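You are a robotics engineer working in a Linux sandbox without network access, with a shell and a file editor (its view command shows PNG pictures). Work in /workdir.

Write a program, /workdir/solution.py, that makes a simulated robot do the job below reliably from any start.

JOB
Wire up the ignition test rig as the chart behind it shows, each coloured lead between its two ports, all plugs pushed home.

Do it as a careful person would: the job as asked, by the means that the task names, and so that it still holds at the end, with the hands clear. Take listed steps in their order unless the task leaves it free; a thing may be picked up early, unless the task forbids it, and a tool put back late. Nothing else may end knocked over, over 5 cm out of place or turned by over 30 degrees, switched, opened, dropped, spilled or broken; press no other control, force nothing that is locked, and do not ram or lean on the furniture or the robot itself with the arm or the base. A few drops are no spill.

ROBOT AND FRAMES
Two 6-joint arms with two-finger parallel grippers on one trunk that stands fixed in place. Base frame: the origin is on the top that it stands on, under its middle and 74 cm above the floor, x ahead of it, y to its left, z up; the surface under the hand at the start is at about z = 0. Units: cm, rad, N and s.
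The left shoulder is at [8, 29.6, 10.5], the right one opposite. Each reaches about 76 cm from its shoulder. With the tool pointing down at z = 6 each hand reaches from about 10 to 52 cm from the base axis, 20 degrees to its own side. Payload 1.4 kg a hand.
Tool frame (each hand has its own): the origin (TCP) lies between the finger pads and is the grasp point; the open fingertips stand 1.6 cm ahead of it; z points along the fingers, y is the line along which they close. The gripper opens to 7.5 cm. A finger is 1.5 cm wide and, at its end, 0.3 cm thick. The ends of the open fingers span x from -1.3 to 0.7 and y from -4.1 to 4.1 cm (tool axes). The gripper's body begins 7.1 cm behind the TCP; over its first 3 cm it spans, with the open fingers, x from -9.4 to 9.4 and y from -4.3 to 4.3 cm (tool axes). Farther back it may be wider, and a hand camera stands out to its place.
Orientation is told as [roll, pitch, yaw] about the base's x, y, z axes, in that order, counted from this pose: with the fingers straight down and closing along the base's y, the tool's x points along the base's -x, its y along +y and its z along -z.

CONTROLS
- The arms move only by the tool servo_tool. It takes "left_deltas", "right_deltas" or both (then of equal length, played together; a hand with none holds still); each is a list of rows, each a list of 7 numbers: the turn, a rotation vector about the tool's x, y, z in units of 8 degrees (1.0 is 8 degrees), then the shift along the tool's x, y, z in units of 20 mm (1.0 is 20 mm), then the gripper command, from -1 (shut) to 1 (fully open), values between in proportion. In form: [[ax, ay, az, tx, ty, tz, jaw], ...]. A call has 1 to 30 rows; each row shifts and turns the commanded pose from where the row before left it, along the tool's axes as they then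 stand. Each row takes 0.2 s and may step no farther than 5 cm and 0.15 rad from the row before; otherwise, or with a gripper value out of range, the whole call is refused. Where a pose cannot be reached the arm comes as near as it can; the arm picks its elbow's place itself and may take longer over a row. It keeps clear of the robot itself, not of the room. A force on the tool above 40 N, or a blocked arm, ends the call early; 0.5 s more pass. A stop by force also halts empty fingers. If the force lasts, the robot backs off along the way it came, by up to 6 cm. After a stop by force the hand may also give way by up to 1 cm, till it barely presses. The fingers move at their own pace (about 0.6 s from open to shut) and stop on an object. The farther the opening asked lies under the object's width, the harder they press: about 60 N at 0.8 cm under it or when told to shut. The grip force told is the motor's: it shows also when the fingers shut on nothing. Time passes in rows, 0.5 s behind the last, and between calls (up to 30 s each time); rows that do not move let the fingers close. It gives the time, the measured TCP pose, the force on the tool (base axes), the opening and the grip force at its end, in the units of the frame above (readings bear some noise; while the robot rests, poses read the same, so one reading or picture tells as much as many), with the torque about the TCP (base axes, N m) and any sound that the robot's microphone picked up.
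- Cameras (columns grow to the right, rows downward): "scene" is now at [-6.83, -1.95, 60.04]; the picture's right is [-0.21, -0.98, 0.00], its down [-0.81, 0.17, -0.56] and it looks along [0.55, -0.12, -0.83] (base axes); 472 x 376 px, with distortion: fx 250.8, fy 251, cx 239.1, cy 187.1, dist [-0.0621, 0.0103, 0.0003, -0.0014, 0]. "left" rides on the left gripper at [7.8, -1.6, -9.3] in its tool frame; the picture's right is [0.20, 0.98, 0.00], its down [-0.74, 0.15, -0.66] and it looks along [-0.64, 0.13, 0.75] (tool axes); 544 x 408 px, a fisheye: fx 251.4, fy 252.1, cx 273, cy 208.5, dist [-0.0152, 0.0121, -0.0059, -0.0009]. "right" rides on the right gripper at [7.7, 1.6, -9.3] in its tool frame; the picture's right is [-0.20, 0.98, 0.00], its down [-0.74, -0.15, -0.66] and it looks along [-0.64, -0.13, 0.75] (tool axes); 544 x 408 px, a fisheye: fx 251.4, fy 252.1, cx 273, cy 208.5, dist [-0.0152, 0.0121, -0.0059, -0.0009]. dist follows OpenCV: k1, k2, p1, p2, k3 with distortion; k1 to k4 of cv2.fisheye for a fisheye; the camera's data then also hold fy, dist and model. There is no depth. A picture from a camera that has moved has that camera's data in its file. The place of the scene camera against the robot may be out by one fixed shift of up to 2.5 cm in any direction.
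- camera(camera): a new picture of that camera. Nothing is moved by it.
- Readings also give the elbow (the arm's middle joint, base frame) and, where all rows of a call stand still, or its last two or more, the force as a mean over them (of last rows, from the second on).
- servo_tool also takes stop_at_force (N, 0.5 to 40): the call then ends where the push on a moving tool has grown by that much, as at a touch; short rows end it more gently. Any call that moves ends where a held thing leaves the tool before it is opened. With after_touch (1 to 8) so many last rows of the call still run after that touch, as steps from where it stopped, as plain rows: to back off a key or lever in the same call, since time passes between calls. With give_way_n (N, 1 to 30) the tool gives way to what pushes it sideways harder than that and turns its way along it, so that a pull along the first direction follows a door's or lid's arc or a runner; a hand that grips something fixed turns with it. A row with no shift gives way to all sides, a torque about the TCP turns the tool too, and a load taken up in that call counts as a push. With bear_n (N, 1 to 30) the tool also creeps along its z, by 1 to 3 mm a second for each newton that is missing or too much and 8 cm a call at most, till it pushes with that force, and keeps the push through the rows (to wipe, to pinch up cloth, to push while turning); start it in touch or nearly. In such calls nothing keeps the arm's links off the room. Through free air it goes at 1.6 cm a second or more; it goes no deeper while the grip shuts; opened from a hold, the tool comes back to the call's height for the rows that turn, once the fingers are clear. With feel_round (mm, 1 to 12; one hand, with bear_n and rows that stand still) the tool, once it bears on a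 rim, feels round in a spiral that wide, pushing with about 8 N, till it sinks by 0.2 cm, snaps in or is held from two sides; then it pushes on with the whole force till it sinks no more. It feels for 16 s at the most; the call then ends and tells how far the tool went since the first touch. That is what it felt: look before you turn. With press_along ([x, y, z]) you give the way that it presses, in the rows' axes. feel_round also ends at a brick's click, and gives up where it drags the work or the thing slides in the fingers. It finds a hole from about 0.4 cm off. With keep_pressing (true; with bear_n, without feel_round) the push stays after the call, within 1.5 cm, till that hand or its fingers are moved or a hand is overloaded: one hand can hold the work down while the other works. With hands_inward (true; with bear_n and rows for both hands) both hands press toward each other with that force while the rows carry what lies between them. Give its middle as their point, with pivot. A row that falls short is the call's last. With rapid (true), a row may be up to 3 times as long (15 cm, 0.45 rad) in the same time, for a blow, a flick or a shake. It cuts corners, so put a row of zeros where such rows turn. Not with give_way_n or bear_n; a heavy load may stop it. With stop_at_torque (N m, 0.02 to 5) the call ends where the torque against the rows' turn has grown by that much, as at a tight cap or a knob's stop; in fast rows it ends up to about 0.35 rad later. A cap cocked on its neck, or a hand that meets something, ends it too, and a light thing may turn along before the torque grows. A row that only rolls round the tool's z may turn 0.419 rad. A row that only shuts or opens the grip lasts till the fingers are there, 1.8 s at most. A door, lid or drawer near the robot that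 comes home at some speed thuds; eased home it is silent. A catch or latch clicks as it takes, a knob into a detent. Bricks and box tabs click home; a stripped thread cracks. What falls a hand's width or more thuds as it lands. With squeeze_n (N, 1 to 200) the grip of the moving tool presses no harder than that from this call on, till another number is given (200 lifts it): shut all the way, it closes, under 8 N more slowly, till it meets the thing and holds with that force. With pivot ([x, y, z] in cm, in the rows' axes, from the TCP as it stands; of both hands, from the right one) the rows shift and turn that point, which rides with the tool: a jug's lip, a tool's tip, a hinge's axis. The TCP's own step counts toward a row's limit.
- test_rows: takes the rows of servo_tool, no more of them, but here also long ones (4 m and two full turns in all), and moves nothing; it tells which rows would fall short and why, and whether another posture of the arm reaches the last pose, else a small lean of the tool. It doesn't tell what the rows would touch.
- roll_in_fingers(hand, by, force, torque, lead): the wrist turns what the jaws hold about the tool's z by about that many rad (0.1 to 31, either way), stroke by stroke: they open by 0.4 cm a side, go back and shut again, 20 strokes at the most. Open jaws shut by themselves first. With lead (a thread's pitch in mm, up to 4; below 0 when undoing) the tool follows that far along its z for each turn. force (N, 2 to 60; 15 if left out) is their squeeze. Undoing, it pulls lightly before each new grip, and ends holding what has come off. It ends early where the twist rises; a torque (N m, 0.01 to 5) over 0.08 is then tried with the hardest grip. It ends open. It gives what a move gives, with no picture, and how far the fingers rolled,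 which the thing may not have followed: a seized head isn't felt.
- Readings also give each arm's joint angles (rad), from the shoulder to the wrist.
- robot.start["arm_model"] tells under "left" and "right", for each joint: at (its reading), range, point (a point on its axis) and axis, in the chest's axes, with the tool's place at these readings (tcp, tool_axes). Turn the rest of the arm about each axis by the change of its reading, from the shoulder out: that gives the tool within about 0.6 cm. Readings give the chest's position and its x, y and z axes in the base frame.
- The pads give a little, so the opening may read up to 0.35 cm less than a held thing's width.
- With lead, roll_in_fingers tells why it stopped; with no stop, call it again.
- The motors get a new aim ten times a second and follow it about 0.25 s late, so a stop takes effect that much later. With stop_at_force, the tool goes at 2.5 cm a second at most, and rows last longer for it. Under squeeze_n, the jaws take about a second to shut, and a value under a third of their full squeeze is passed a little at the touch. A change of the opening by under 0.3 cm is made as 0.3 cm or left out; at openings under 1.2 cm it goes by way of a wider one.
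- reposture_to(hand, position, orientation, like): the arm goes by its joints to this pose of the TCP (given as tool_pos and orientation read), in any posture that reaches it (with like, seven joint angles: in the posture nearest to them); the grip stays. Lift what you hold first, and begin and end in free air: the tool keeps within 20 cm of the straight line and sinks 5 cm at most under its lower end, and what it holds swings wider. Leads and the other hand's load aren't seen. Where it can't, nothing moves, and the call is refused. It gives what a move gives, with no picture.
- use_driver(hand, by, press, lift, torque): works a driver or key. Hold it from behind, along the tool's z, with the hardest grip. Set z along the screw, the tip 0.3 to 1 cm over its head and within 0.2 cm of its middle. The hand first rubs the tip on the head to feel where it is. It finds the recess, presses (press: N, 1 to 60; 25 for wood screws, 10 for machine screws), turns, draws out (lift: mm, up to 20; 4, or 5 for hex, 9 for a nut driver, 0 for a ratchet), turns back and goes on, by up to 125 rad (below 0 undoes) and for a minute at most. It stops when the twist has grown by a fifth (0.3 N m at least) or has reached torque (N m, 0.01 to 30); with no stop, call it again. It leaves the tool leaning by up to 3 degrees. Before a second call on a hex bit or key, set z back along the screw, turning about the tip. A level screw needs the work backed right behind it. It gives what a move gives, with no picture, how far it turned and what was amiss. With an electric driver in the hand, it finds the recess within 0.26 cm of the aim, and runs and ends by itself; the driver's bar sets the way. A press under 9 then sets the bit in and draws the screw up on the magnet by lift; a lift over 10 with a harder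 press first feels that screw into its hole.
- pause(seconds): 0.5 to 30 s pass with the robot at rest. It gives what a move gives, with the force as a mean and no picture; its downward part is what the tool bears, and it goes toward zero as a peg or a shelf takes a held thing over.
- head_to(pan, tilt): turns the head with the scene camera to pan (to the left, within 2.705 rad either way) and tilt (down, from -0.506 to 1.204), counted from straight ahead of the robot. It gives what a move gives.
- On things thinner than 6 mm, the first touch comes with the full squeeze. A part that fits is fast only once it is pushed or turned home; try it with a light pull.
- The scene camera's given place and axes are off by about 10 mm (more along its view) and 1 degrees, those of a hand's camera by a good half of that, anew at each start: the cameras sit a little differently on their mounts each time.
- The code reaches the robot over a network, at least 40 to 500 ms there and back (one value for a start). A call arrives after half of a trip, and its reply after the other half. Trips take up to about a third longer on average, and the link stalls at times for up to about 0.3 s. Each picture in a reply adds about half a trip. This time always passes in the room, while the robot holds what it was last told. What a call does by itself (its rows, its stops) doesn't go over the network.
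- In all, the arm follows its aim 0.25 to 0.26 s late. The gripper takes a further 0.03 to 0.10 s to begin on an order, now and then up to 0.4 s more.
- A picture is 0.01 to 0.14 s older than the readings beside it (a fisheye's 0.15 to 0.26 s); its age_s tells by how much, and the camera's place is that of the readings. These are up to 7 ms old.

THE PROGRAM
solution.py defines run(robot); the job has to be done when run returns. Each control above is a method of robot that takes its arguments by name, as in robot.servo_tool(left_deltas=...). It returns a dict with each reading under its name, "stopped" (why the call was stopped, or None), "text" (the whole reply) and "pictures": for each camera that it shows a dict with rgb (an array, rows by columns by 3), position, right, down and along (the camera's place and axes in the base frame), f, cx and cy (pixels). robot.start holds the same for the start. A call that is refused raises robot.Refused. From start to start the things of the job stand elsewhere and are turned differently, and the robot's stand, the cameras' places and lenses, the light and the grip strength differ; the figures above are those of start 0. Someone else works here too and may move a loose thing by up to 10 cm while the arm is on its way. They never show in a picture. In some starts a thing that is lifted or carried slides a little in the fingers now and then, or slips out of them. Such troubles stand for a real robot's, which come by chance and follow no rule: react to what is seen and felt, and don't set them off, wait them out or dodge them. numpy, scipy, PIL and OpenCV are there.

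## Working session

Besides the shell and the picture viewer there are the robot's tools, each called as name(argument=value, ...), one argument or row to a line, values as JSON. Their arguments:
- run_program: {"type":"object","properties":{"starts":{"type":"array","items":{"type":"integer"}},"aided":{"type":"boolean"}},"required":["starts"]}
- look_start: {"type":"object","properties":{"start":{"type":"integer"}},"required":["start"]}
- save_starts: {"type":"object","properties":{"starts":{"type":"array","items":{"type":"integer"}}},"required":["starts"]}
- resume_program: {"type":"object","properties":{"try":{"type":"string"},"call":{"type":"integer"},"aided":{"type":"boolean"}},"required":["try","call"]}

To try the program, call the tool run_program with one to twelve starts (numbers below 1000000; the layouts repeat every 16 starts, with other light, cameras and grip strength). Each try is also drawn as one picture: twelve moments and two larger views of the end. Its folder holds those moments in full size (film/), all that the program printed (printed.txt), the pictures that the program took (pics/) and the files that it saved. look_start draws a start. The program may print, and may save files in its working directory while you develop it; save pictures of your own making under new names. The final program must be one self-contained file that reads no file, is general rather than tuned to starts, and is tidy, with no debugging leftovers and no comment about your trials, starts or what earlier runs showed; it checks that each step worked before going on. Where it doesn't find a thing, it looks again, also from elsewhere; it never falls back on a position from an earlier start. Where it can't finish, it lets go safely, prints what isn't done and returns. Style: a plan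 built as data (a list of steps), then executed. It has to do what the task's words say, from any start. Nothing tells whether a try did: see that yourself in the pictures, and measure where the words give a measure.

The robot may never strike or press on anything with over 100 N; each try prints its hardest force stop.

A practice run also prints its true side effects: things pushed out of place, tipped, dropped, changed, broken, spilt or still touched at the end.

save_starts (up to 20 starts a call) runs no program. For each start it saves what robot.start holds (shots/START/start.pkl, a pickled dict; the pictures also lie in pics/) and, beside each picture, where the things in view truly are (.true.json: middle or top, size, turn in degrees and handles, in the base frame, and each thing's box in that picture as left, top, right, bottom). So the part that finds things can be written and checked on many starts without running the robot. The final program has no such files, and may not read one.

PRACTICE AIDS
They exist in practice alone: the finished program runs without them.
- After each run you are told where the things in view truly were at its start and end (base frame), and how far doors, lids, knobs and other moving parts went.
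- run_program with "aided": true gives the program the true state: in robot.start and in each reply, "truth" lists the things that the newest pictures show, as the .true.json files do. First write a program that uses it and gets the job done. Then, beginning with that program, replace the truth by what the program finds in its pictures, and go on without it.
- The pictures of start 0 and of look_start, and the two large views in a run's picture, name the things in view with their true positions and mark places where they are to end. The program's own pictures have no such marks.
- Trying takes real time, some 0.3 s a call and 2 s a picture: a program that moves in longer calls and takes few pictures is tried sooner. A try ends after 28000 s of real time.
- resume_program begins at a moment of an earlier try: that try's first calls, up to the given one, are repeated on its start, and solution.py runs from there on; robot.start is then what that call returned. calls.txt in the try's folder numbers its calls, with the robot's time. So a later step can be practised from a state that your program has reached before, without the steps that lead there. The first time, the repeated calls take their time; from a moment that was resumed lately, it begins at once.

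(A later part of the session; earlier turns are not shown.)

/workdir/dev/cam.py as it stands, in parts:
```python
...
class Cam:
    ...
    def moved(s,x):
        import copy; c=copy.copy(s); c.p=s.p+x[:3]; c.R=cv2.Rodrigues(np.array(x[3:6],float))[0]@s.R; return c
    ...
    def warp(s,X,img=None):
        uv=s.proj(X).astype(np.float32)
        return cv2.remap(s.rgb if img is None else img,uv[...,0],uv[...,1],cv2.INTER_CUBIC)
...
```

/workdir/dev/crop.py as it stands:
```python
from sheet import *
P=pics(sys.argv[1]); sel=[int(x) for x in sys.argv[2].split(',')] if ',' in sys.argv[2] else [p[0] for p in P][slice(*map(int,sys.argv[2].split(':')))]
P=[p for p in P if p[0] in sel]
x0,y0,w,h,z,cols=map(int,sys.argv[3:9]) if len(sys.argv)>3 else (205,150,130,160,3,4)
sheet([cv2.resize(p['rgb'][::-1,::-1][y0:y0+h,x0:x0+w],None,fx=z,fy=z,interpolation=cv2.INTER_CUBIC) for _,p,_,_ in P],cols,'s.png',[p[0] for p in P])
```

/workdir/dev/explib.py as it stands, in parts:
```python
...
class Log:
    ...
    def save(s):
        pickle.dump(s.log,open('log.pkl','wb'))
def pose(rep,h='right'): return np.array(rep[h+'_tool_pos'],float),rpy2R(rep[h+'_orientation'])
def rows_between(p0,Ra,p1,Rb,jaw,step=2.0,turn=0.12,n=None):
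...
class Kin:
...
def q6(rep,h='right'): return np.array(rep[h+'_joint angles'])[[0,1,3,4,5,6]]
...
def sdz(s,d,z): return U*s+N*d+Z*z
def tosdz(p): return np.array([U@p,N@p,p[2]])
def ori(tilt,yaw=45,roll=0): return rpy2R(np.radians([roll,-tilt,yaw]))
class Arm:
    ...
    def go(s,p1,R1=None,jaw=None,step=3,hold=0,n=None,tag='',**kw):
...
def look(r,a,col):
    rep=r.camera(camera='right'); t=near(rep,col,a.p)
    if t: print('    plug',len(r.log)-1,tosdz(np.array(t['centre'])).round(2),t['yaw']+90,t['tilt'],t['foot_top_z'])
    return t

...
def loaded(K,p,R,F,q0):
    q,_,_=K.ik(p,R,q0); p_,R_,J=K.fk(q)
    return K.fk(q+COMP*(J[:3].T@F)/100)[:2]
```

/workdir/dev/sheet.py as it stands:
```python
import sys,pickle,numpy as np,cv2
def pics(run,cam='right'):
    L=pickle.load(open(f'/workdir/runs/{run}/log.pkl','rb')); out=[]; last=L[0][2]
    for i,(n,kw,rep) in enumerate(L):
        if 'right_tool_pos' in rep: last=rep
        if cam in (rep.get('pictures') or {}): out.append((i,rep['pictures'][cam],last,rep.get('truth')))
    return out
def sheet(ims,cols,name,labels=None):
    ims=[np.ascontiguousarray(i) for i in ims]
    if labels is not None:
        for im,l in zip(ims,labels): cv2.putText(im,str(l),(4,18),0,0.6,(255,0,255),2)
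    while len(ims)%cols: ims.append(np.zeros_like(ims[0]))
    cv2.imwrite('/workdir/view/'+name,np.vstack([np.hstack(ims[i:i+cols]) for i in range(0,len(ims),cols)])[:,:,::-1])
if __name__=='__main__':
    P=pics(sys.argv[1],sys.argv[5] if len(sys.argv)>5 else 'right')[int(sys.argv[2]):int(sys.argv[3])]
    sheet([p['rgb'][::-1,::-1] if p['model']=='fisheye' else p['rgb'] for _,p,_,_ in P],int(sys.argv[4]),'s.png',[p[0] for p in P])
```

run_program(
  starts=[0],
  aided=true,
)

```text
start 0: the program ran to its end; ended at 68 s after 63 calls; force stops 0; side effects: none; picture: runs/005_start0/film.png
truly, at the start (base frame, cm): red lead middle [15.0, -10.8, 0.4]; red plug middle [15.6, -1.2, 0.6], turned -58.0 degrees; red plug middle [24.1, -12.9, 0.7], turned -45.0 degrees; yellow lead middle [16.1, -11.9, 0.4]; yellow plug middle [12.3, 4.7, 0.6], turned -45.0 degrees; yellow plug middle [32.7, -15.4, 0.6], turned -46.0 degrees; green lead middle [35.4, -41.3, 0.2]; green plug middle [32.3, -24.5, 0.6], turned -47.0 degrees; green plug middle [51.9, -45.8, 0.6], turned -47.0 degrees; white lead middle [48.7, -40.1, 0.3]; white plug middle [45.3, -30.7, 0.6], turned -33.0 degrees; white plug middle [58.7, -39.5, 0.6], turned -33.0 degrees
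truly, at the end (base frame, cm): red lead middle [17.4, -10.8, 0.5]; red plug middle [15.6, -1.3, 0.6], turned -46.0 degrees; red plug middle [27.4, -11.6, 0.8], turned -41.0 degrees; yellow lead middle [19.4, -11.3, 1.1]; yellow plug middle [12.4, 4.5, 0.6], turned -34.0 degrees; yellow plug middle [37.7, -13.5, 4.2], turned -45.0 degrees; green lead middle [35.4, -41.3, 0.2]; green plug middle [32.3, -24.5, 0.6], turned -47.0 degrees; green plug middle [51.9, -45.8, 0.6], turned -47.0 degrees; white lead middle [48.7, -40.1, 0.3]; white plug middle [45.3, -30.7, 0.6], turned -33.0 degrees; white plug middle [58.7, -39.5, 0.6], turned -33.0 degrees
1 59.6 {}
    plug 41 [36.2  16.83  4.3 ] 45.0 89 [3.6, 4.9]
       at [-0.05  0.39  0.08] [-0.5  0.1  0.2]
F12 t=45.1 cmd [36.92 20.3   8.97] err [-0.78 -4.06 -3.14] [-11.4   2.8  -1.9] F [ -1.6 -12.3  -4.7] op 1.1 59.7 {}
    plug 43 [36.2  16.83  4.3 ] 45.0 89 [3.6, 4.9]
       at [-0.05  0.46  0.12] [-0.5 -0.2  0. ]
F14 t=47.0 cmd [37.02 21.    9.59] err [-0.86 -4.63 -3.71] [-13.2   3.2  -2.3] F [ -1.7 -15.3  -4.8] op 1.1 60.0 {}
    plug 45 [36.2  16.97  4.3 ] 45.0 89 [3.6, 4.9]
       at [-0.04  0.59  0.17] [-0.5 -0.3  0. ]
F17 t=49.1 cmd [37.13 22.03 10.56] err [-0.97 -5.5  -4.62] [-16.1   3.9  -2.9] F [ -1.1 -17.6  -6.7] op 1.1 59.6 {}
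    plug 47 [36.2  16.97  4.3 ] 45.0 88 [3.6, 5.0]
       at [-0.03  0.75  0.23] [-0.7 -0.4 -0. ]
F20 t=51.3 cmd [37.23 23.06 11.57] err [-1.1  -6.43 -5.58] [-19.2   4.7  -3.4] F [ -1.3 -21.5  -6.5] op 1.1 60.1 {}
    plug 49 [36.13 17.04  4.3 ] 45.0 88 [3.6, 5.0]
       at [-0.06  0.84  0.28] [-1.  -0.3  0. ]
F23 t=53.4 cmd [37.3  23.97 12.61] err [-1.13 -7.26 -6.55] [-21.8   5.4  -3.8] F [ -0.6 -22.8  -5.6] op 1.1 59.6 {}
    plug 51 [36.2  17.11  4.3 ] 45.0 88 [3.6, 5.0]
       at [-0.02  0.93  0.35] [-0.9 -0.5  0.2]
F26 t=55.3 cmd [37.36 24.83 13.7 ] err [-1.26 -8.55 -7.95] [-26.3   6.   -4.8] F [ 1.5  1.8 -5.5] op 1.1 59.9 {'stopped': 'stopped in row 4 (right hand): the arm was blocked; the commanded pose is now the measured one', 'stops so far': 1}
    plug 53 [36.2  17.11  4.3 ] 45.0 87 [3.6, 5.0]
       at [-0.09  0.5   0.04] [-2.7 -0.6 -0.1]
F13 t=58.3 cmd [36.97 20.73  9.28] err [-0.82 -4.17 -3.38] [-11.9   2.8  -2.1] F [ -1.8 -12.7  -7.3] op 1.1 60.1 {'stops so far': 1}
    plug 55 [36.2  17.11  4.2 ] 45.0 89 [3.6, 4.9]
       at [-0.04  0.78  0.19] [-0.  -0.4  0. ]
F0 t=61.2 cmd [36.19 16.56  5.71] err [-0.1  -0.27 -0.08] [-0.4 -0.2 -0.2] F [ 0.6 -1.8  1.9] op 1.1 59.8 {'stops so far': 1}
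    plug 57 [36.2  17.11  4.2 ] 45.0 89 [3.6, 4.9]
       at [-0.1   0.51 -0.08] [-0.4 -0.2 -0.2]
open t=63.4 cmd [36.19 16.56  5.71] err [-0.01  0.25  0.27] [ 0.7 -0.5  0. ] F [-1.  -2.3 -0.7] op 2.32 0.1 {'stops so far': 1}
    plug 59 [36.2  17.11  4.2 ] 45.0 89 [3.6, 4.9]
up t=65.5 cmd [36.19 14.56  9.71] err [-0.01  0.47  0.27] [ 1.3 -0.2  0.2] F [-0.5 -0.4 -0.8] op 2.32 0.1 {'stops so far': 1}
    plug 61 [36.2  17.11  4.2 ] 45.0 89 [3.6, 4.9]
up t=67.7 cmd [40.19 12.56  9.71] err [0.06 0.49 0.23] [ 1.4 -0.4 -0.2] F [-1.3 -1.3 -1.4] op 7.49 0.1 {'stops so far': 1}
    plug 63 [36.2  17.11  4.2 ] 45.0 89 [3.6, 4.9]
```

```bash
cd /workdir; R=$(ls runs | tail -1); head -42 runs/$R/printed.txt | cut -c1-250
```

```text
 t=2.5 cmd [49.  7. 13.] err [ 0.02 -0.1  -0.03] [-0.5  0.1 -0.2] F [2.8 1.7 1.9] op 7.49 0.1 {}
 t=4.9 cmd [33.93 11.29  8.85] err [-0.08 -0.07 -0.1 ] [-0.2  0.2 -0.1] F [1.1 1.6 0.4] op 3.0 0.0 {}
    plug 3 [34.01 12.23  0.6 ] 44.0 90 [0.0, 1.2]
 t=6.8 cmd [33.93 11.29  5.35] err [-0.08 -0.04  0.16] [-0.1  0.2 -0. ] F [ 0.3 -0.1  1.7] op 3.0 0.1 {}
    plug 5 [34.01 12.23  0.6 ] 44.0 90 [0.0, 1.2]
 t=8.7 cmd [33.93 11.29  2.85] err [ 0.01 -0.12  0.01] [-0.2  0.2 -0.3] F [-0.1  0.4  2.1] op 3.0 0.1 {}
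    plug 7 [34.01 12.23  0.6 ] 44.0 90 [0.0, 1.2]
touch t=11.3 cmd [33.93 11.29  0.35] err [-0.04  0.03  1.51] [-0.1  0.2 -0.2] F [0.1 0.4 1. ] op 3.0 0.1 {'stopped': "stopped in row 7 (right hand): the force on the tool changed by as much as was asked; the commanded pose now lies on the row's line,
    plug 9 [34.01 12.23  0.6 ] 44.0 90 [0.0, 1.2]
 t=13.0 cmd [33.93 11.29  2.01] err [-0.04  0.01 -0.07] [-0.1  0.2 -0.1] F [ 0.4  0.4 -1.6] op 3.0 0.0 {}
    plug 11 [34.01 12.23  0.6 ] 44.0 90 [0.0, 1.2]
close t=15.1 cmd [33.93 11.29  2.01] err [-0.02  0.   -0.02] [-0.1  0.2 -0.1] F [ 0.2 -0.2  0.2] op 1.1 59.8 {}
    plug 13 [34.01 12.23  0.6 ] 44.0 90 [0.0, 1.2]
lift t=17.2 cmd [33.93 11.29  5.41] err [ 0.01 -0.04 -0.05] [-0.2  0.2 -0.2] F [-1.2 -0.5 -1.6] op 1.1 60.0 {}
    plug 15 [33.87 12.23  4.  ] 45.0 90 [3.3, 4.6]
 t=19.2 cmd [36.22 14.23  5.71] err [ 0.07 -0.04 -0.05] [-0.2  0.3 -0.1] F [-0.9 -1.8 -0.6] op 1.1 59.7 {}
    plug 17 [36.2  15.13  4.3 ] 45.0 90 [3.7, 4.9]
 t=21.0 cmd [36.19 14.28  5.71] err [ 0.03 -0.08 -0.03] [-0.2  0.3  0.1] F [ 0.7 -1.4 -0.3] op 1.1 60.2 {}
    plug 19 [36.2  15.13  4.3 ] 45.0 90 [3.7, 4.9]
in t=23.1 cmd [36.19 14.53  5.71] err [-0.02 -0.09 -0.02] [-0.2  0.3  0.2] F [-0.2 -1.9  0. ] op 1.1 60.4 {}
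    plug 21 [36.27 15.34  4.3 ] 45.0 90 [3.7, 4.9]
in t=25.1 cmd [36.19 14.78  5.71] err [-0.07 -0.07 -0.13] [-0.3  0.3  0.2] F [-0.4 -1.4 -0.7] op 1.1 59.8 {}
    plug 23 [36.2  15.56  4.2 ] 45.0 90 [3.6, 4.8]
in t=27.0 cmd [36.19 15.03  5.71] err [-0.06 -0.13 -0.16] [-0.3  0.3  0.2] F [-1.  -3.   0.3] op 1.1 59.9 {}
    plug 25 [36.2  15.84  4.2 ] 45.0 90 [3.6, 4.8]
in t=29.0 cmd [36.19 15.28  5.71] err [-0.12 -0.1  -0.12] [-0.3  0.3  0.3] F [-1.1 -1.8  0. ] op 1.1 60.8 {}
    plug 27 [36.13 16.05  4.2 ] 45.0 90 [3.6, 4.9]
in t=31.0 cmd [36.19 15.53  5.71] err [-0.09 -0.15 -0.14] [-0.6  0.3  0. ] F [-0.8 -4.3  0.8] op 1.1 59.8 {}
    plug 29 [36.2  16.26  4.2 ] 45.0 89 [3.6, 4.8]
in t=32.9 cmd [36.19 15.78  5.71] err [-0.08 -0.33 -0.18] [-0.7  0.4  0.1] F [-0.6 -5.4  4.2] op 1.1 59.3 {}
    plug 31 [36.2  16.26  4.2 ] 45.0 89 [3.6, 4.9]
F2 t=34.9 cmd [36.34 16.25  6.2 ] err [-0.23 -0.75 -0.56] [-2.2  0.4 -0.3] F [2.1 0.8 0.1] op 1.1 60.2 {}
    plug 33 [36.2 16.4  4.2] 45.0 89 [3.6, 4.8]
       at [-0.08 -0.28 -0.07] [-0.4 -0.1  0. ]
F4 t=36.8 cmd [36.47 17.    6.71] err [-0.33 -1.34 -1.06] [-3.9  0.9 -0.6] F [-1.1 -5.9 -0.5] op 1.1 60.3 {}
    plug 35 [36.27 16.48  4.2 ] 45.0 89 [3.6, 4.8]
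       at [-0.04 -0.13 -0.06] [-0.3 -0.1 -0. ]
F6 t=38.7 cmd [36.6  17.83  7.24] err [-0.42 -1.95 -1.53] [-5.8  1.7 -0.6] F [-1.6 -6.4 -4.4] op 1.1 60.3 {}
    plug 37 [36.2  16.69  4.2 ] 45.0 89 [3.6, 4.9]
       at [-0.01  0.09 -0.  ] [-0.3  0.2  0.3]
F8 t=40.8 cmd [36.72 18.71  7.8 ] err [-0.58 -2.66 -2.04] [-7.7  1.9 -1.2] F [ 0.9 -5.  -2.1] op 1.1 60.0 {}
    plug 39 [36.2  16.83  4.2 ] 45.0 89 [3.6, 4.9]
```

```bash
cd /workdir/dev; python3 crop.py 005_start0 3,5,7,13,19,27,31,39,51,59,61,63 195 130 170 170 3 4; python3 - <<'EOF'
import pickle
L=pickle.load(open('/workdir/runs/005_start0/log.pkl','rb'))
print(set(k for n,kw,r in L for k in r))
EOF
```

```text
{'right_grip_force', 'stopped', "right joints allow a turn about the tool's z of", 'truth', 'pictures', 'right_elbow', 'left_elbow', 'left_grip_force', 'right_joint angles', 'head pan, tilt', 'stopped in row 7 (right hand)', 'left_tool_pos', 'left_orientation', 'chest position', 'taken', 'right_tool_pos', 'left_torque', 'right_orientation', 'chest axes', 'right_torque', 'arm_model', 'left_wrist_force', 'right_opening', 'left_mean force', 'left_opening', 'stopped in row 4 (right hand)', 'text', 'right_wrist_force', 'clock', 'left_joint angles', 'stops so far', 'right_mean force'}
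```

View /workdir/view/s.png

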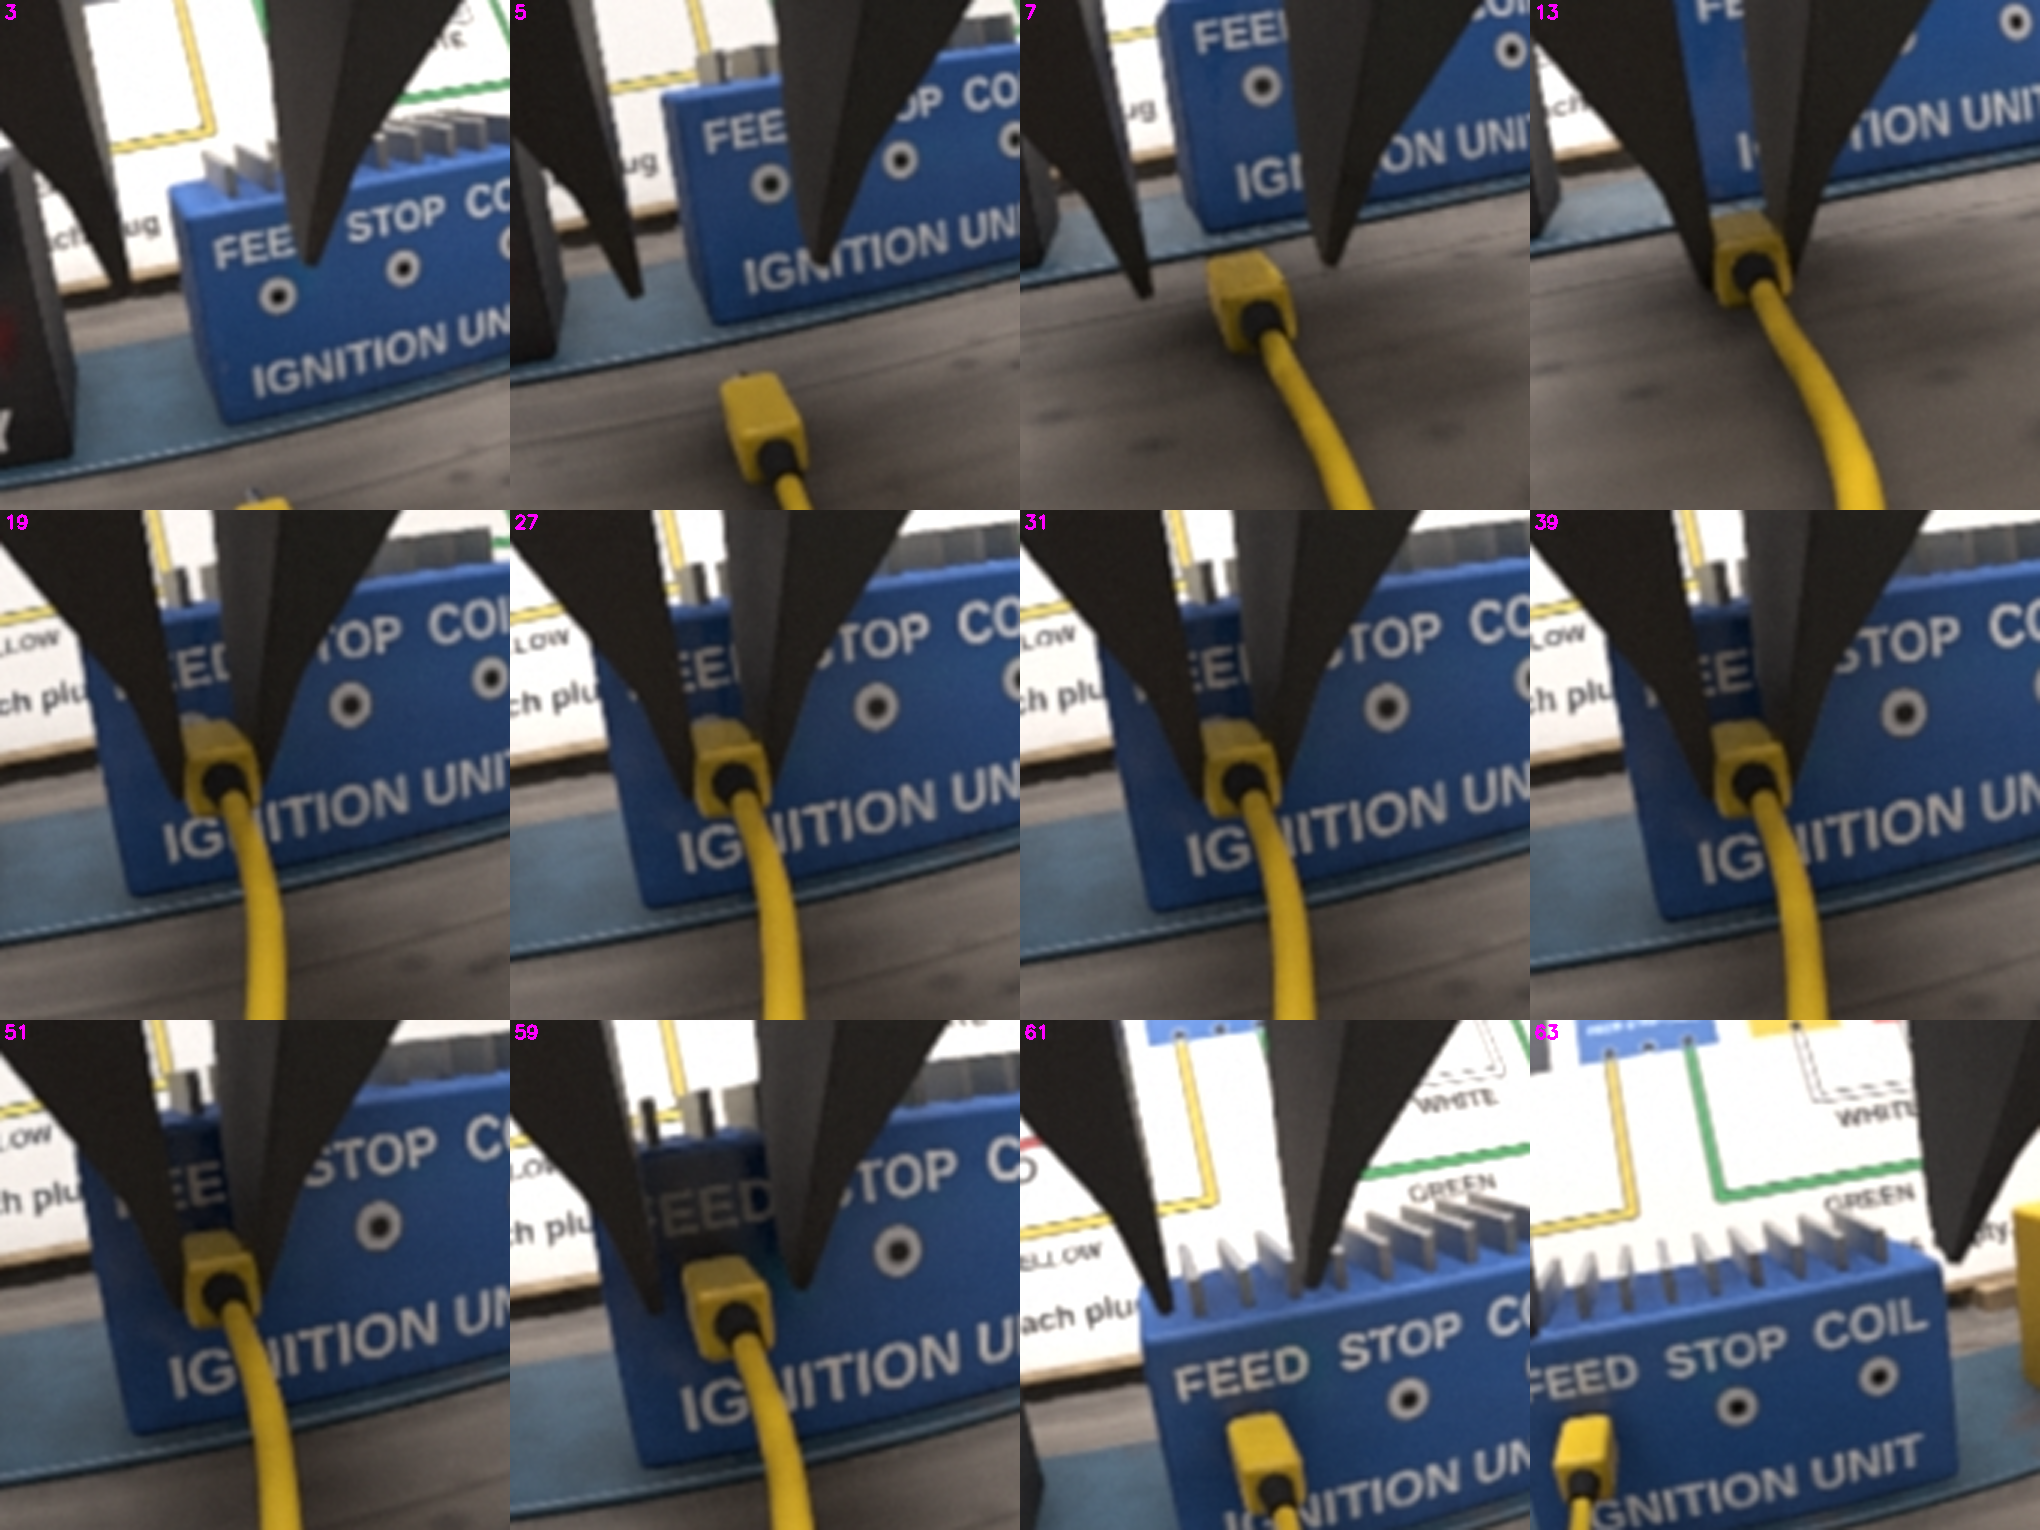

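```bash
cd /workdir; cat > dev/e5.py <<'EOF'
def run(robot):
    r=Log(robot); a=Arm(r); a.K=Kin(START0); a.jaw=1
    try:
        a.go(sdz(40,10,9),ori(20))
        for s,d,z,t,y in [(40,13,8,0,45),(36,14,8,0,0),(34,14,9,-10,-10),(34,14,9,10,100),(38,13,9,0,90)]:
            a.go(sdz(s,d,z),ori(t,y),hold=2); look(r,a,'yellow')
        a.go(sdz(47,10,9),ori(0,45))
        for s,d,z,t,y in [(49,9,3,0,135),(49,9,3,-10,135),(48,10,3,0,90),(50,10,3,-15,60),(50,10,3,-15,0)]:
            a.go(sdz(s,d,z),ori(t,y),hold=2); look(r,a,'white')
    finally:
        r.save()
EOF
python3 - <<'EOF'
import pickle
d=pickle.load(open('shots/0/start.pkl','rb'))
open('dev/start0.py','w').write('START0='+repr({k:d[k] for k in('arm_model','chest position')})+'\n')
EOF
cat dev/explib.py dev/start0.py dev/e5.py > solution.py
```

```text
(no output)
```

resume_program(
  try="005_start0",
  call=62,
  aided=true,
)

```text
start 0: the program ran to its end; ended at 99 s after 22 calls; force stops 1, the hardest at 44 N; side effects: none; picture: runs/006_start0/film.png
truly, at the start (base frame, cm): red lead middle [15.0, -10.8, 0.4]; red plug middle [15.6, -1.2, 0.6], turned -58.0 degrees; red plug middle [24.1, -12.9, 0.7], turned -45.0 degrees; yellow lead middle [16.1, -11.9, 0.4]; yellow plug middle [12.3, 4.7, 0.6], turned -45.0 degrees; yellow plug middle [32.7, -15.4, 0.6], turned -46.0 degrees; green lead middle [35.4, -41.3, 0.2]; green plug middle [32.3, -24.5, 0.6], turned -47.0 degrees; green plug middle [51.9, -45.8, 0.6], turned -47.0 degrees; white lead middle [48.7, -40.1, 0.3]; white plug middle [45.3, -30.7, 0.6], turned -33.0 degrees; white plug middle [58.7, -39.5, 0.6], turned -33.0 degrees
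truly, at the end (base frame, cm): red lead middle [17.4, -10.8, 0.5]; red plug middle [15.6, -1.3, 0.6], turned -46.0 degrees; red plug middle [27.4, -11.6, 0.8], turned -41.0 degrees; yellow lead middle [19.4, -11.3, 1.1]; yellow plug middle [12.4, 4.5, 0.6], turned -34.0 degrees; yellow plug middle [37.7, -13.5, 4.2], turned -45.0 degrees; green lead middle [35.4, -41.3, 0.2]; green plug middle [32.3, -24.5, 0.6], turned -47.0 degrees; white lead middle [48.7, -40.1, 0.3]; white plug middle [45.3, -30.7, 0.6], turned -33.0 degrees; white plug middle [58.7, -39.5, 0.6], turned -33.0 degrees
 t=69.2 cmd [40. 10.  9.] err [ 0.07 -0.07  0.04] [ 0.2 -0.1  0.6] F [-0.4 -3.4 -2. ] op 7.49 0.0 {'stops so far': 1}
 t=71.1 cmd [40. 13.  8.] err [-0.01 -0.09  0.05] [0.4 0.1 0.8] F [-0.6 -2.8 -0.5] op 7.49 0.1 {'stops so far': 1}
    plug 3 [36.2  17.11  4.2 ] 45.0 89 [3.6, 4.9]
 t=74.0 cmd [36. 14.  8.] err [ 0.05 -0.06  0.01] [-0.1  0.2  0.5] F [1.1 2.1 0.9] op 7.49 0.1 {'stops so far': 1}
    plug 5 [36.2  17.11  4.2 ] 45.0 89 [3.6, 4.9]
 t=76.2 cmd [34. 14.  9.] err [ 0.06 -0.01  0.1 ] [ 0.2 -0.1  0.6] F [-0.6 -0.   0. ] op 7.49 0.1 {'stops so far': 1}
    plug 7 [36.2  17.11  4.2 ] 45.0 89 [3.6, 4.9]
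 t=81.1 cmd [34. 14.  9.] err [ 0.07 -0.07 -0.04] [-0.1 -0.2  0.2] F [0.5 2.5 0.7] op 7.49 0.0 {'stops so far': 1}
    plug 9 [36.2  17.11  4.2 ] 45.0 89 [3.6, 4.9]
 t=83.3 cmd [38. 13.  9.] err [-0.08  0.07  0.  ] [0.4 0.1 0.5] F [-1.6 -2.6 -0.7] op 7.49 0.1 {'stops so far': 1}
    plug 11 [36.2  17.11  4.2 ] 45.0 89 [3.6, 4.9]
 t=85.8 cmd [47. 10.  9.] err [-0.03  0.03  0.01] [0.2 0.1 0.4] F [-3.3 -5.7 -1.5] op 7.49 0.1 {'stops so far': 1}
 t=89.4 cmd [49.  9.  3.] err [-0.32  0.25  0.38] [ 0.   0.2 -7.6] F [ 1.7  2.4 -0.1] op 7.49 0.2 {'right hand out of reach, approached as far as the arm can': 'row 14 (row 14: joint 6 at its end (1 is at the shoulder); short by 0.5 cm and 0.105 rad)', 'stops so far': 1}
    plug 14 [53.74 10.32  0.6 ] 57.0 90 [0.0, 1.2]
 t=90.7 cmd [49.  9.  3.] err [-0.44  0.36  0.3 ] [ 0.1  7.5 -6.2] F [ 3.3  2.3 -0.7] op 7.49 0.1 {'right hand out of reach, approached as far as the arm can': 'row 1 (row 1: joint 6 at its end (1 is at the shoulder); short by 0.3 cm and 0.052 rad)', 'stops so far': 1}
    plug 16 [53.74 10.32  0.6 ] 57.0 90 [0.0, 1.2]
 t=93.4 cmd [48. 10.  3.] err [-0.02  0.06  0.1 ] [ 0.2 -0.4  0.4] F [-1.2 -2.1  0.3] op 7.49 0.1 {'stops so far': 1}
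    plug 18 [53.74 10.32  0.6 ] 57.0 90 [0.0, 1.2]
 t=96.1 cmd [50. 10.  3.] err [-2.55 -0.27  1.06] [-0.9  7.2  4.3] F [-18.9   3.6  19.7] op 7.33 0.1 {'stops so far': 1}
    plug 20 [53.74 10.32  0.6 ] 57.0 90 [0.0, 1.2]
 t=98.2 cmd [50. 10.  3.] err [-6.08  0.77  1.96] [11.  17.  47.4] F [-5.9 -3.1 -0.7] op 7.18 0.1 {'stopped': 'stopped in row 5 (right hand): the force on the tool passed its limit at 44 N (the readings are from after the stop); the commanded pose is now the measured one', 'stops so far': '2, the hardest at 44 N'}
    plug 22 [53.74 10.32  0.6 ] 57.0 90 [0.0, 1.2]
```

```bash
cd /workdir/dev; cat > t5.py <<'EOF'
from cam import *
ims=[];lab=[]
for i,p,rep,tr in pics('006_start0'):
    if i==0 or i>18: continue
    c=Cam(p); X=sdz(36.2,17.1,4.3) if i<12 else sdz(53.74,10.32,0.6)
    v=X-c.p; v/=np.linalg.norm(v); e1=np.cross(v,Z); e1/=np.linalg.norm(e1); e2=np.cross(v,e1)
    a,b=np.meshgrid(np.arange(-4,4,0.016),np.arange(-3.5,3.5,0.016))
    ims.append(c.warp(X+a[...,None]*e1+b[...,None]*e2));lab.append(i)
sheet(ims,4,'s.png',lab)
EOF
python3 t5.py
```

```text
(no output)
```

View /workdir/view/s.png

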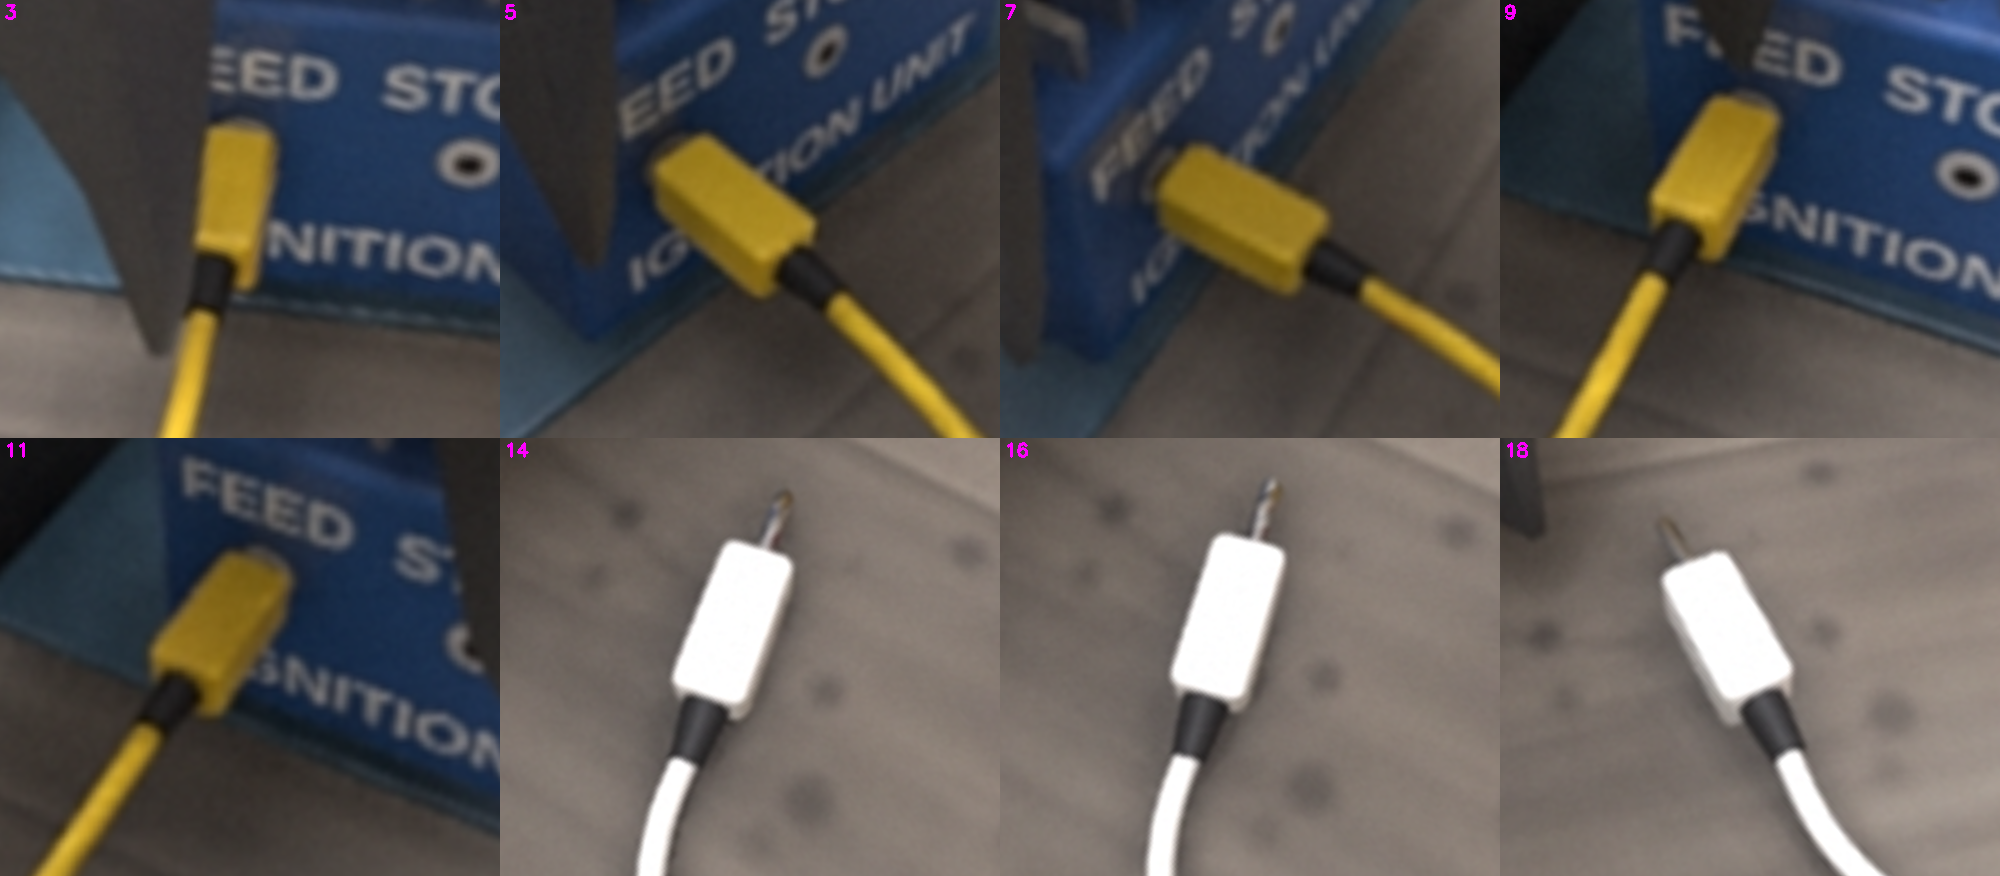

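```bash
cd /workdir/dev; cat > t6.py <<'EOF'
from cam import *
ims=[];lab=[]
for i,p,rep,tr in pics('006_start0'):
    if i not in (14,16,18): continue
    c=Cam(p).moved(np.r_[sdz(-0.2,-0.2,-0.1),np.radians(sdz(-0.5,1.2,-2.2))]); e1=np.array([np.cos(np.radians(57)),np.sin(np.radians(57)),0]); e2=np.cross(Z,e1)
    for z in (0.6,1.2):
        X=sdz(53.74,10.32,z)
        a,b=np.meshgrid(np.arange(-4,4,0.01),np.arange(-1.3,1.3,0.01))
        im=c.warp(X+a[...,None]*e1-b[...,None]*e2)
        for k in range(0,800,50): cv2.line(im,(k,0),(k,30 if k%100 else 260),(255,0,0),1)
        for k in (70,190): cv2.line(im,(0,k),(800,k),(255,0,0),1)
        ims.append(im);lab.append((i,z))
    print(tosdz(c.p))
sheet(ims,2,'s.png',lab)
EOF
python3 t6.py
```

```text
[55.9725627   6.37609307 12.63      ]
[55.48465902  6.77914393 12.89      ]
[52.12590181  3.19411255 12.38      ]
```

View /workdir/view/s.png

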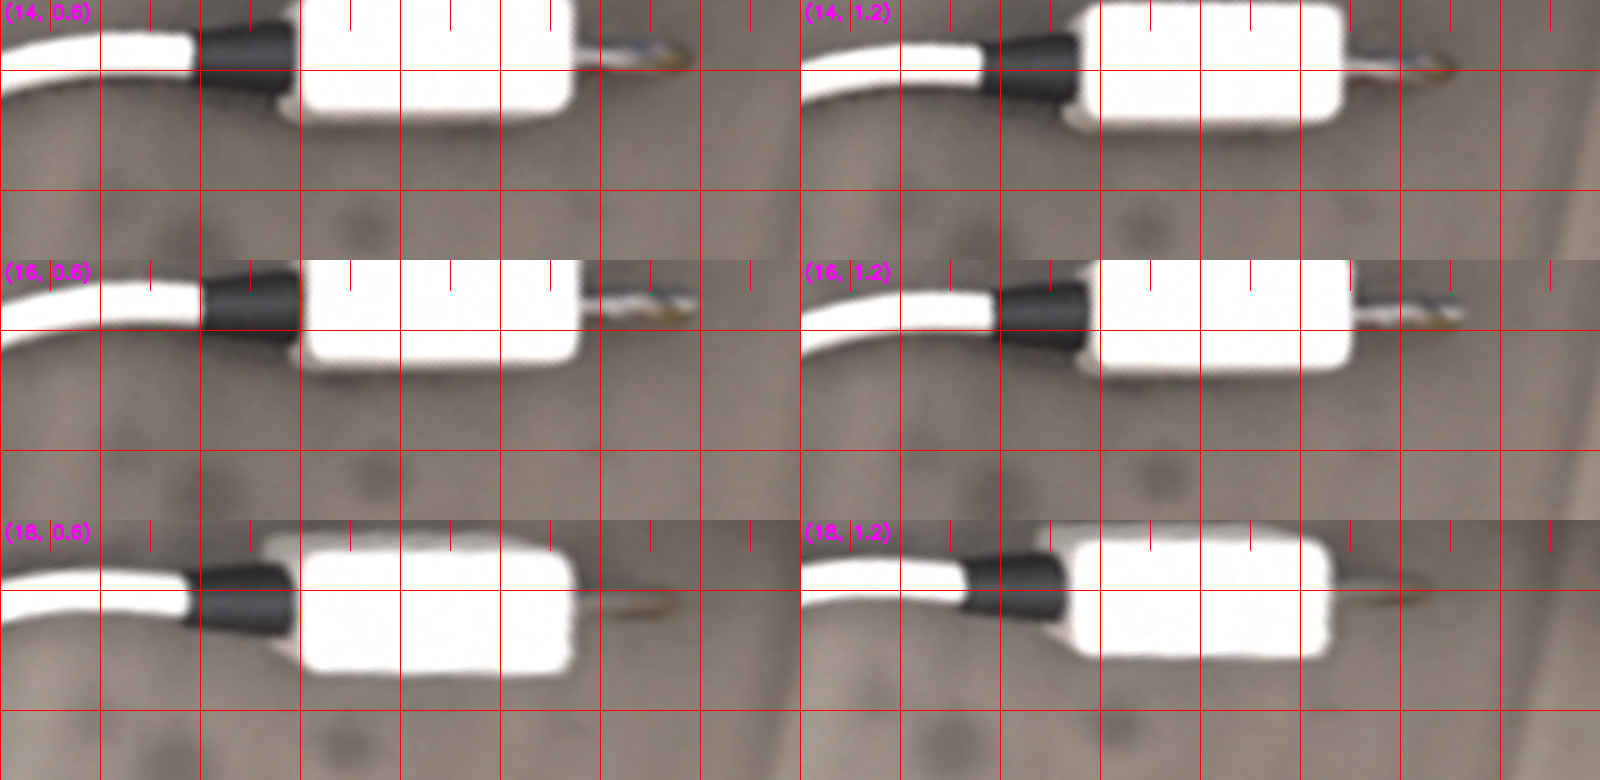

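```bash
cd /workdir; cat >> dev/explib.py <<'EOF'
def rel(r,p0,R):
    pm,Rm=pose(r.last); print('       at',tosdz(pm-p0).round(2),np.degrees(tosdz(Rot.from_matrix(Rm@R.T).as_rotvec())).round(1),'meanF',tosdz(np.array(r.last.get('right_mean force',[0,0,0]))).round(1),'M',tosdz(np.array(r.last['right_torque'])).round(2))
EOF
cat > dev/e6.py <<'EOF'
def run(robot):
    r=Log(robot); r.pause(seconds=0.5); a=Arm(r); a.K=Kin(START0); a.jaw=-1
    try:
        a.p=sdz(36.19,15.78,5.71); a.R=ori(40,47.2); p0,R=a.p.copy(),a.R.copy()
        for F in (5,10,15,20,25):
            rep=a.go(a.p,hold=14,bear_n=F,press_along=list(R.T@N),tag=f'bear{F}'); look(r,a,'yellow'); rel(r,p0,R)
            print(rep['text'][-300:])
    finally:
        r.save()
EOF
cat dev/explib.py dev/start0.py dev/e6.py > solution.py
```

```text
(no output)
```

resume_program(
  try="005_start0",
  call=30,
  aided=true,
)

```text
start 0: the program ran to its end; ended at 54 s after 11 calls; force stops 1, the hardest at 40 N; side effects: yellow lead b is still touched; picture: runs/007_start0/film.png
truly, at the start (base frame, cm): red lead middle [15.0, -10.8, 0.4]; red plug middle [15.6, -1.2, 0.6], turned -58.0 degrees; red plug middle [24.1, -12.9, 0.7], turned -45.0 degrees; yellow lead middle [16.1, -11.9, 0.4]; yellow plug middle [12.3, 4.7, 0.6], turned -45.0 degrees; yellow plug middle [32.7, -15.4, 0.6], turned -46.0 degrees; green lead middle [35.4, -41.3, 0.2]; green plug middle [32.3, -24.5, 0.6], turned -47.0 degrees; green plug middle [51.9, -45.8, 0.6], turned -47.0 degrees; white lead middle [48.7, -40.1, 0.3]; white plug middle [45.3, -30.7, 0.6], turned -33.0 degrees; white plug middle [58.7, -39.5, 0.6], turned -33.0 degrees
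truly, at the end (base frame, cm): red lead middle [17.2, -10.8, 0.6]; red plug middle [15.6, -1.3, 0.6], turned -47.0 degrees; red plug middle [27.1, -11.6, 0.8], turned -41.0 degrees; yellow lead middle [19.2, -11.3, 1.3]; yellow plug middle [12.4, 4.5, 0.6], turned -35.0 degrees; yellow plug middle [37.5, -13.6, 4.3], turned -46.0 degrees; green lead middle [35.4, -41.3, 0.2]; green plug middle [32.3, -24.5, 0.6], turned -47.0 degrees; white lead middle [48.7, -40.1, 0.3]; white plug middle [45.3, -30.7, 0.6], turned -33.0 degrees; white plug middle [58.7, -39.5, 0.6], turned -33.0 degrees
001, 0.0, 1.0]]
head pan, tilt: [-0.209, 0.974]
bear10 t=42.2 cmd [36.19 15.78  5.71] err [-0.11 -0.16 -0.14] [-1.9  0.7 -0.3] F [-1.1 -9.5 12.3] op 1.1 60.2 {}
    plug 5 [36.2 16.4  4.3] 44.0 88 [3.6, 4.9]
       at [-0.11 -0.16 -0.14] [-1.9  0.7 -0.3] meanF [ -0.4 -12.5  11.7] M [ 0.16 -0.01  0.01]
oint angles: [0.38, -0.061, 0.0, 2.255, 0.332, 1.297, -0.346]
right_elbow: [6.39, -29.79, 36.91]
right joints allow a turn about the tool's z of: [2.443, -1.745]
chest position: [-0.0, -0.01, 10.5]
chest axes: [[1.0, 0.0, 0.0001], [0.0, 1.0, 0.0], [-0.0001, 0.0, 1.0]]
head pan, tilt: [-0.209, 0.974]
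bear15 t=46.3 cmd [36.19 15.78  5.71] err [-0.21  0.25 -0.25] [-3.   0.9 -0.4] F [ -0.4 -17.9  18.5] op 1.1 60.0 {}
    plug 7 [36.2  16.83  4.3 ] 44.0 88 [3.6, 5.0]
       at [-0.21  0.25 -0.25] [-3.   0.9 -0.4] meanF [ -0.7 -16.9  16.2] M [0.52 0.01 0.03]
les: [0.393, -0.033, 0.0, 2.225, 0.351, 1.309, -0.335]
right_elbow: [7.02, -29.61, 36.91]
right joints allow a turn about the tool's z of: [2.443, -1.745]
chest position: [-0.0, -0.01, 10.5]
chest axes: [[1.0, 0.0, 0.0002], [0.0, 1.0, -0.0001], [-0.0002, 0.0001, 1.0]]
head pan, tilt: [-0.209, 0.974]
bear20 t=50.5 cmd [36.19 15.78  5.71] err [-0.27  0.34 -0.44] [-5.2  1.1 -0.8] F [ -0.2 -23.7  24.5] op 1.1 59.9 {}
    plug 9 [36.13 16.9   4.3 ] 44.0 86 [3.6, 5.1]
       at [-0.27  0.34 -0.44] [-5.2  1.1 -0.8] meanF [ -0.5 -21.6  21.7] M [ 0.64 -0.05  0.05]
ngles: [0.403, -0.003, 0.0, 2.189, 0.393, 1.328, -0.328]
right_elbow: [7.7, -29.29, 36.9]
right joints allow a turn about the tool's z of: [2.443, -1.745]
chest position: [-0.0, -0.01, 10.5]
chest axes: [[1.0, 0.0, 0.0003], [0.0, 1.0, -0.0001], [-0.0003, 0.0001, 1.0]]
head pan, tilt: [-0.209, 0.974]
bear25 t=53.4 cmd [36.19 15.78  5.71] err [-0.18  0.3  -0.08] [-6.2  0.8 -1. ] F [-2.1 -9.8 10.8] op 1.1 60.2 {'stopped': 'stopped in row 9 (right hand): the force on the tool passed its limit at 40 N (the readings are from after the stop); the commanded pose is now the measured one', 'stops so far': '1, the hardest at 40 N'}
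    plug 11 [36.13 16.9   4.3 ] 44.0 86 [3.6, 5.1]
       at [-0.18  0.3  -0.08] [-6.2  0.8 -1. ] meanF [ -0.7 -26.6  27.2] M [ 0.54 -0.07 -0.02]
chest axes: [[1.0, 0.0, 0.0002], [0.0, 1.0, 0.0], [-0.0002, 0.0, 1.0]]
head pan, tilt: [-0.209, 0.974]
stops so far: 1, the hardest at 40 N
stopped in row 9 (right hand): the force on the tool passed its limit at 40 N (the readings are from after the stop); the commanded pose is now the measured one
```

```bash
cd /workdir; cat >> dev/explib.py <<'EOF'
def path(a,poses,tag='',**kw):
    rows=[]
    for p,R in poses:
        rows+=rows_between(a.p,a.R,p,R,a.jaw,step=3); a.p,a.R=p,R
    rep=a.r.servo_tool(right_deltas=rows,**kw)
    print(tag,rep['clock'],rep['stopped'],[ (k,v) for k,v in rep.items() if 'sound' in k or 'hear' in k or 'reach' in k])
    if rep['stopped']: a.p,a.R=pose(rep)
    return rep
EOF
cat > dev/e7.py <<'EOF'
def run(robot):
    r=Log(robot); r.pause(seconds=0.5); a=Arm(r); a.K=Kin(START0); a.jaw=-1
    try:
        a.p=sdz(36.19,15.78,5.71); a.R=ori(40,47.2); p0,R=a.p.copy(),a.R.copy()
        for F in (6,10,14,18,22):
            for dz,ds in ((0,0),(-.25,0),(.25,0),(0,.4),(0,-.4),(0,0)):
                pm,Rm=pose(r.last)
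                pt=p0+N*((pm-p0)@N)+sdz(ds,0,dz-0.1)
                pp=loaded(a.K,pt,R,F*N,q6(r.last))
                path(a,[pp]*4,tag=f'F{F} {dz} {ds}'); look(r,a,'yellow'); rel(r,p0,R)
    finally:
        r.save()
EOF
cat dev/explib.py dev/start0.py dev/e7.py > solution.py
```

```text
(no output)
```

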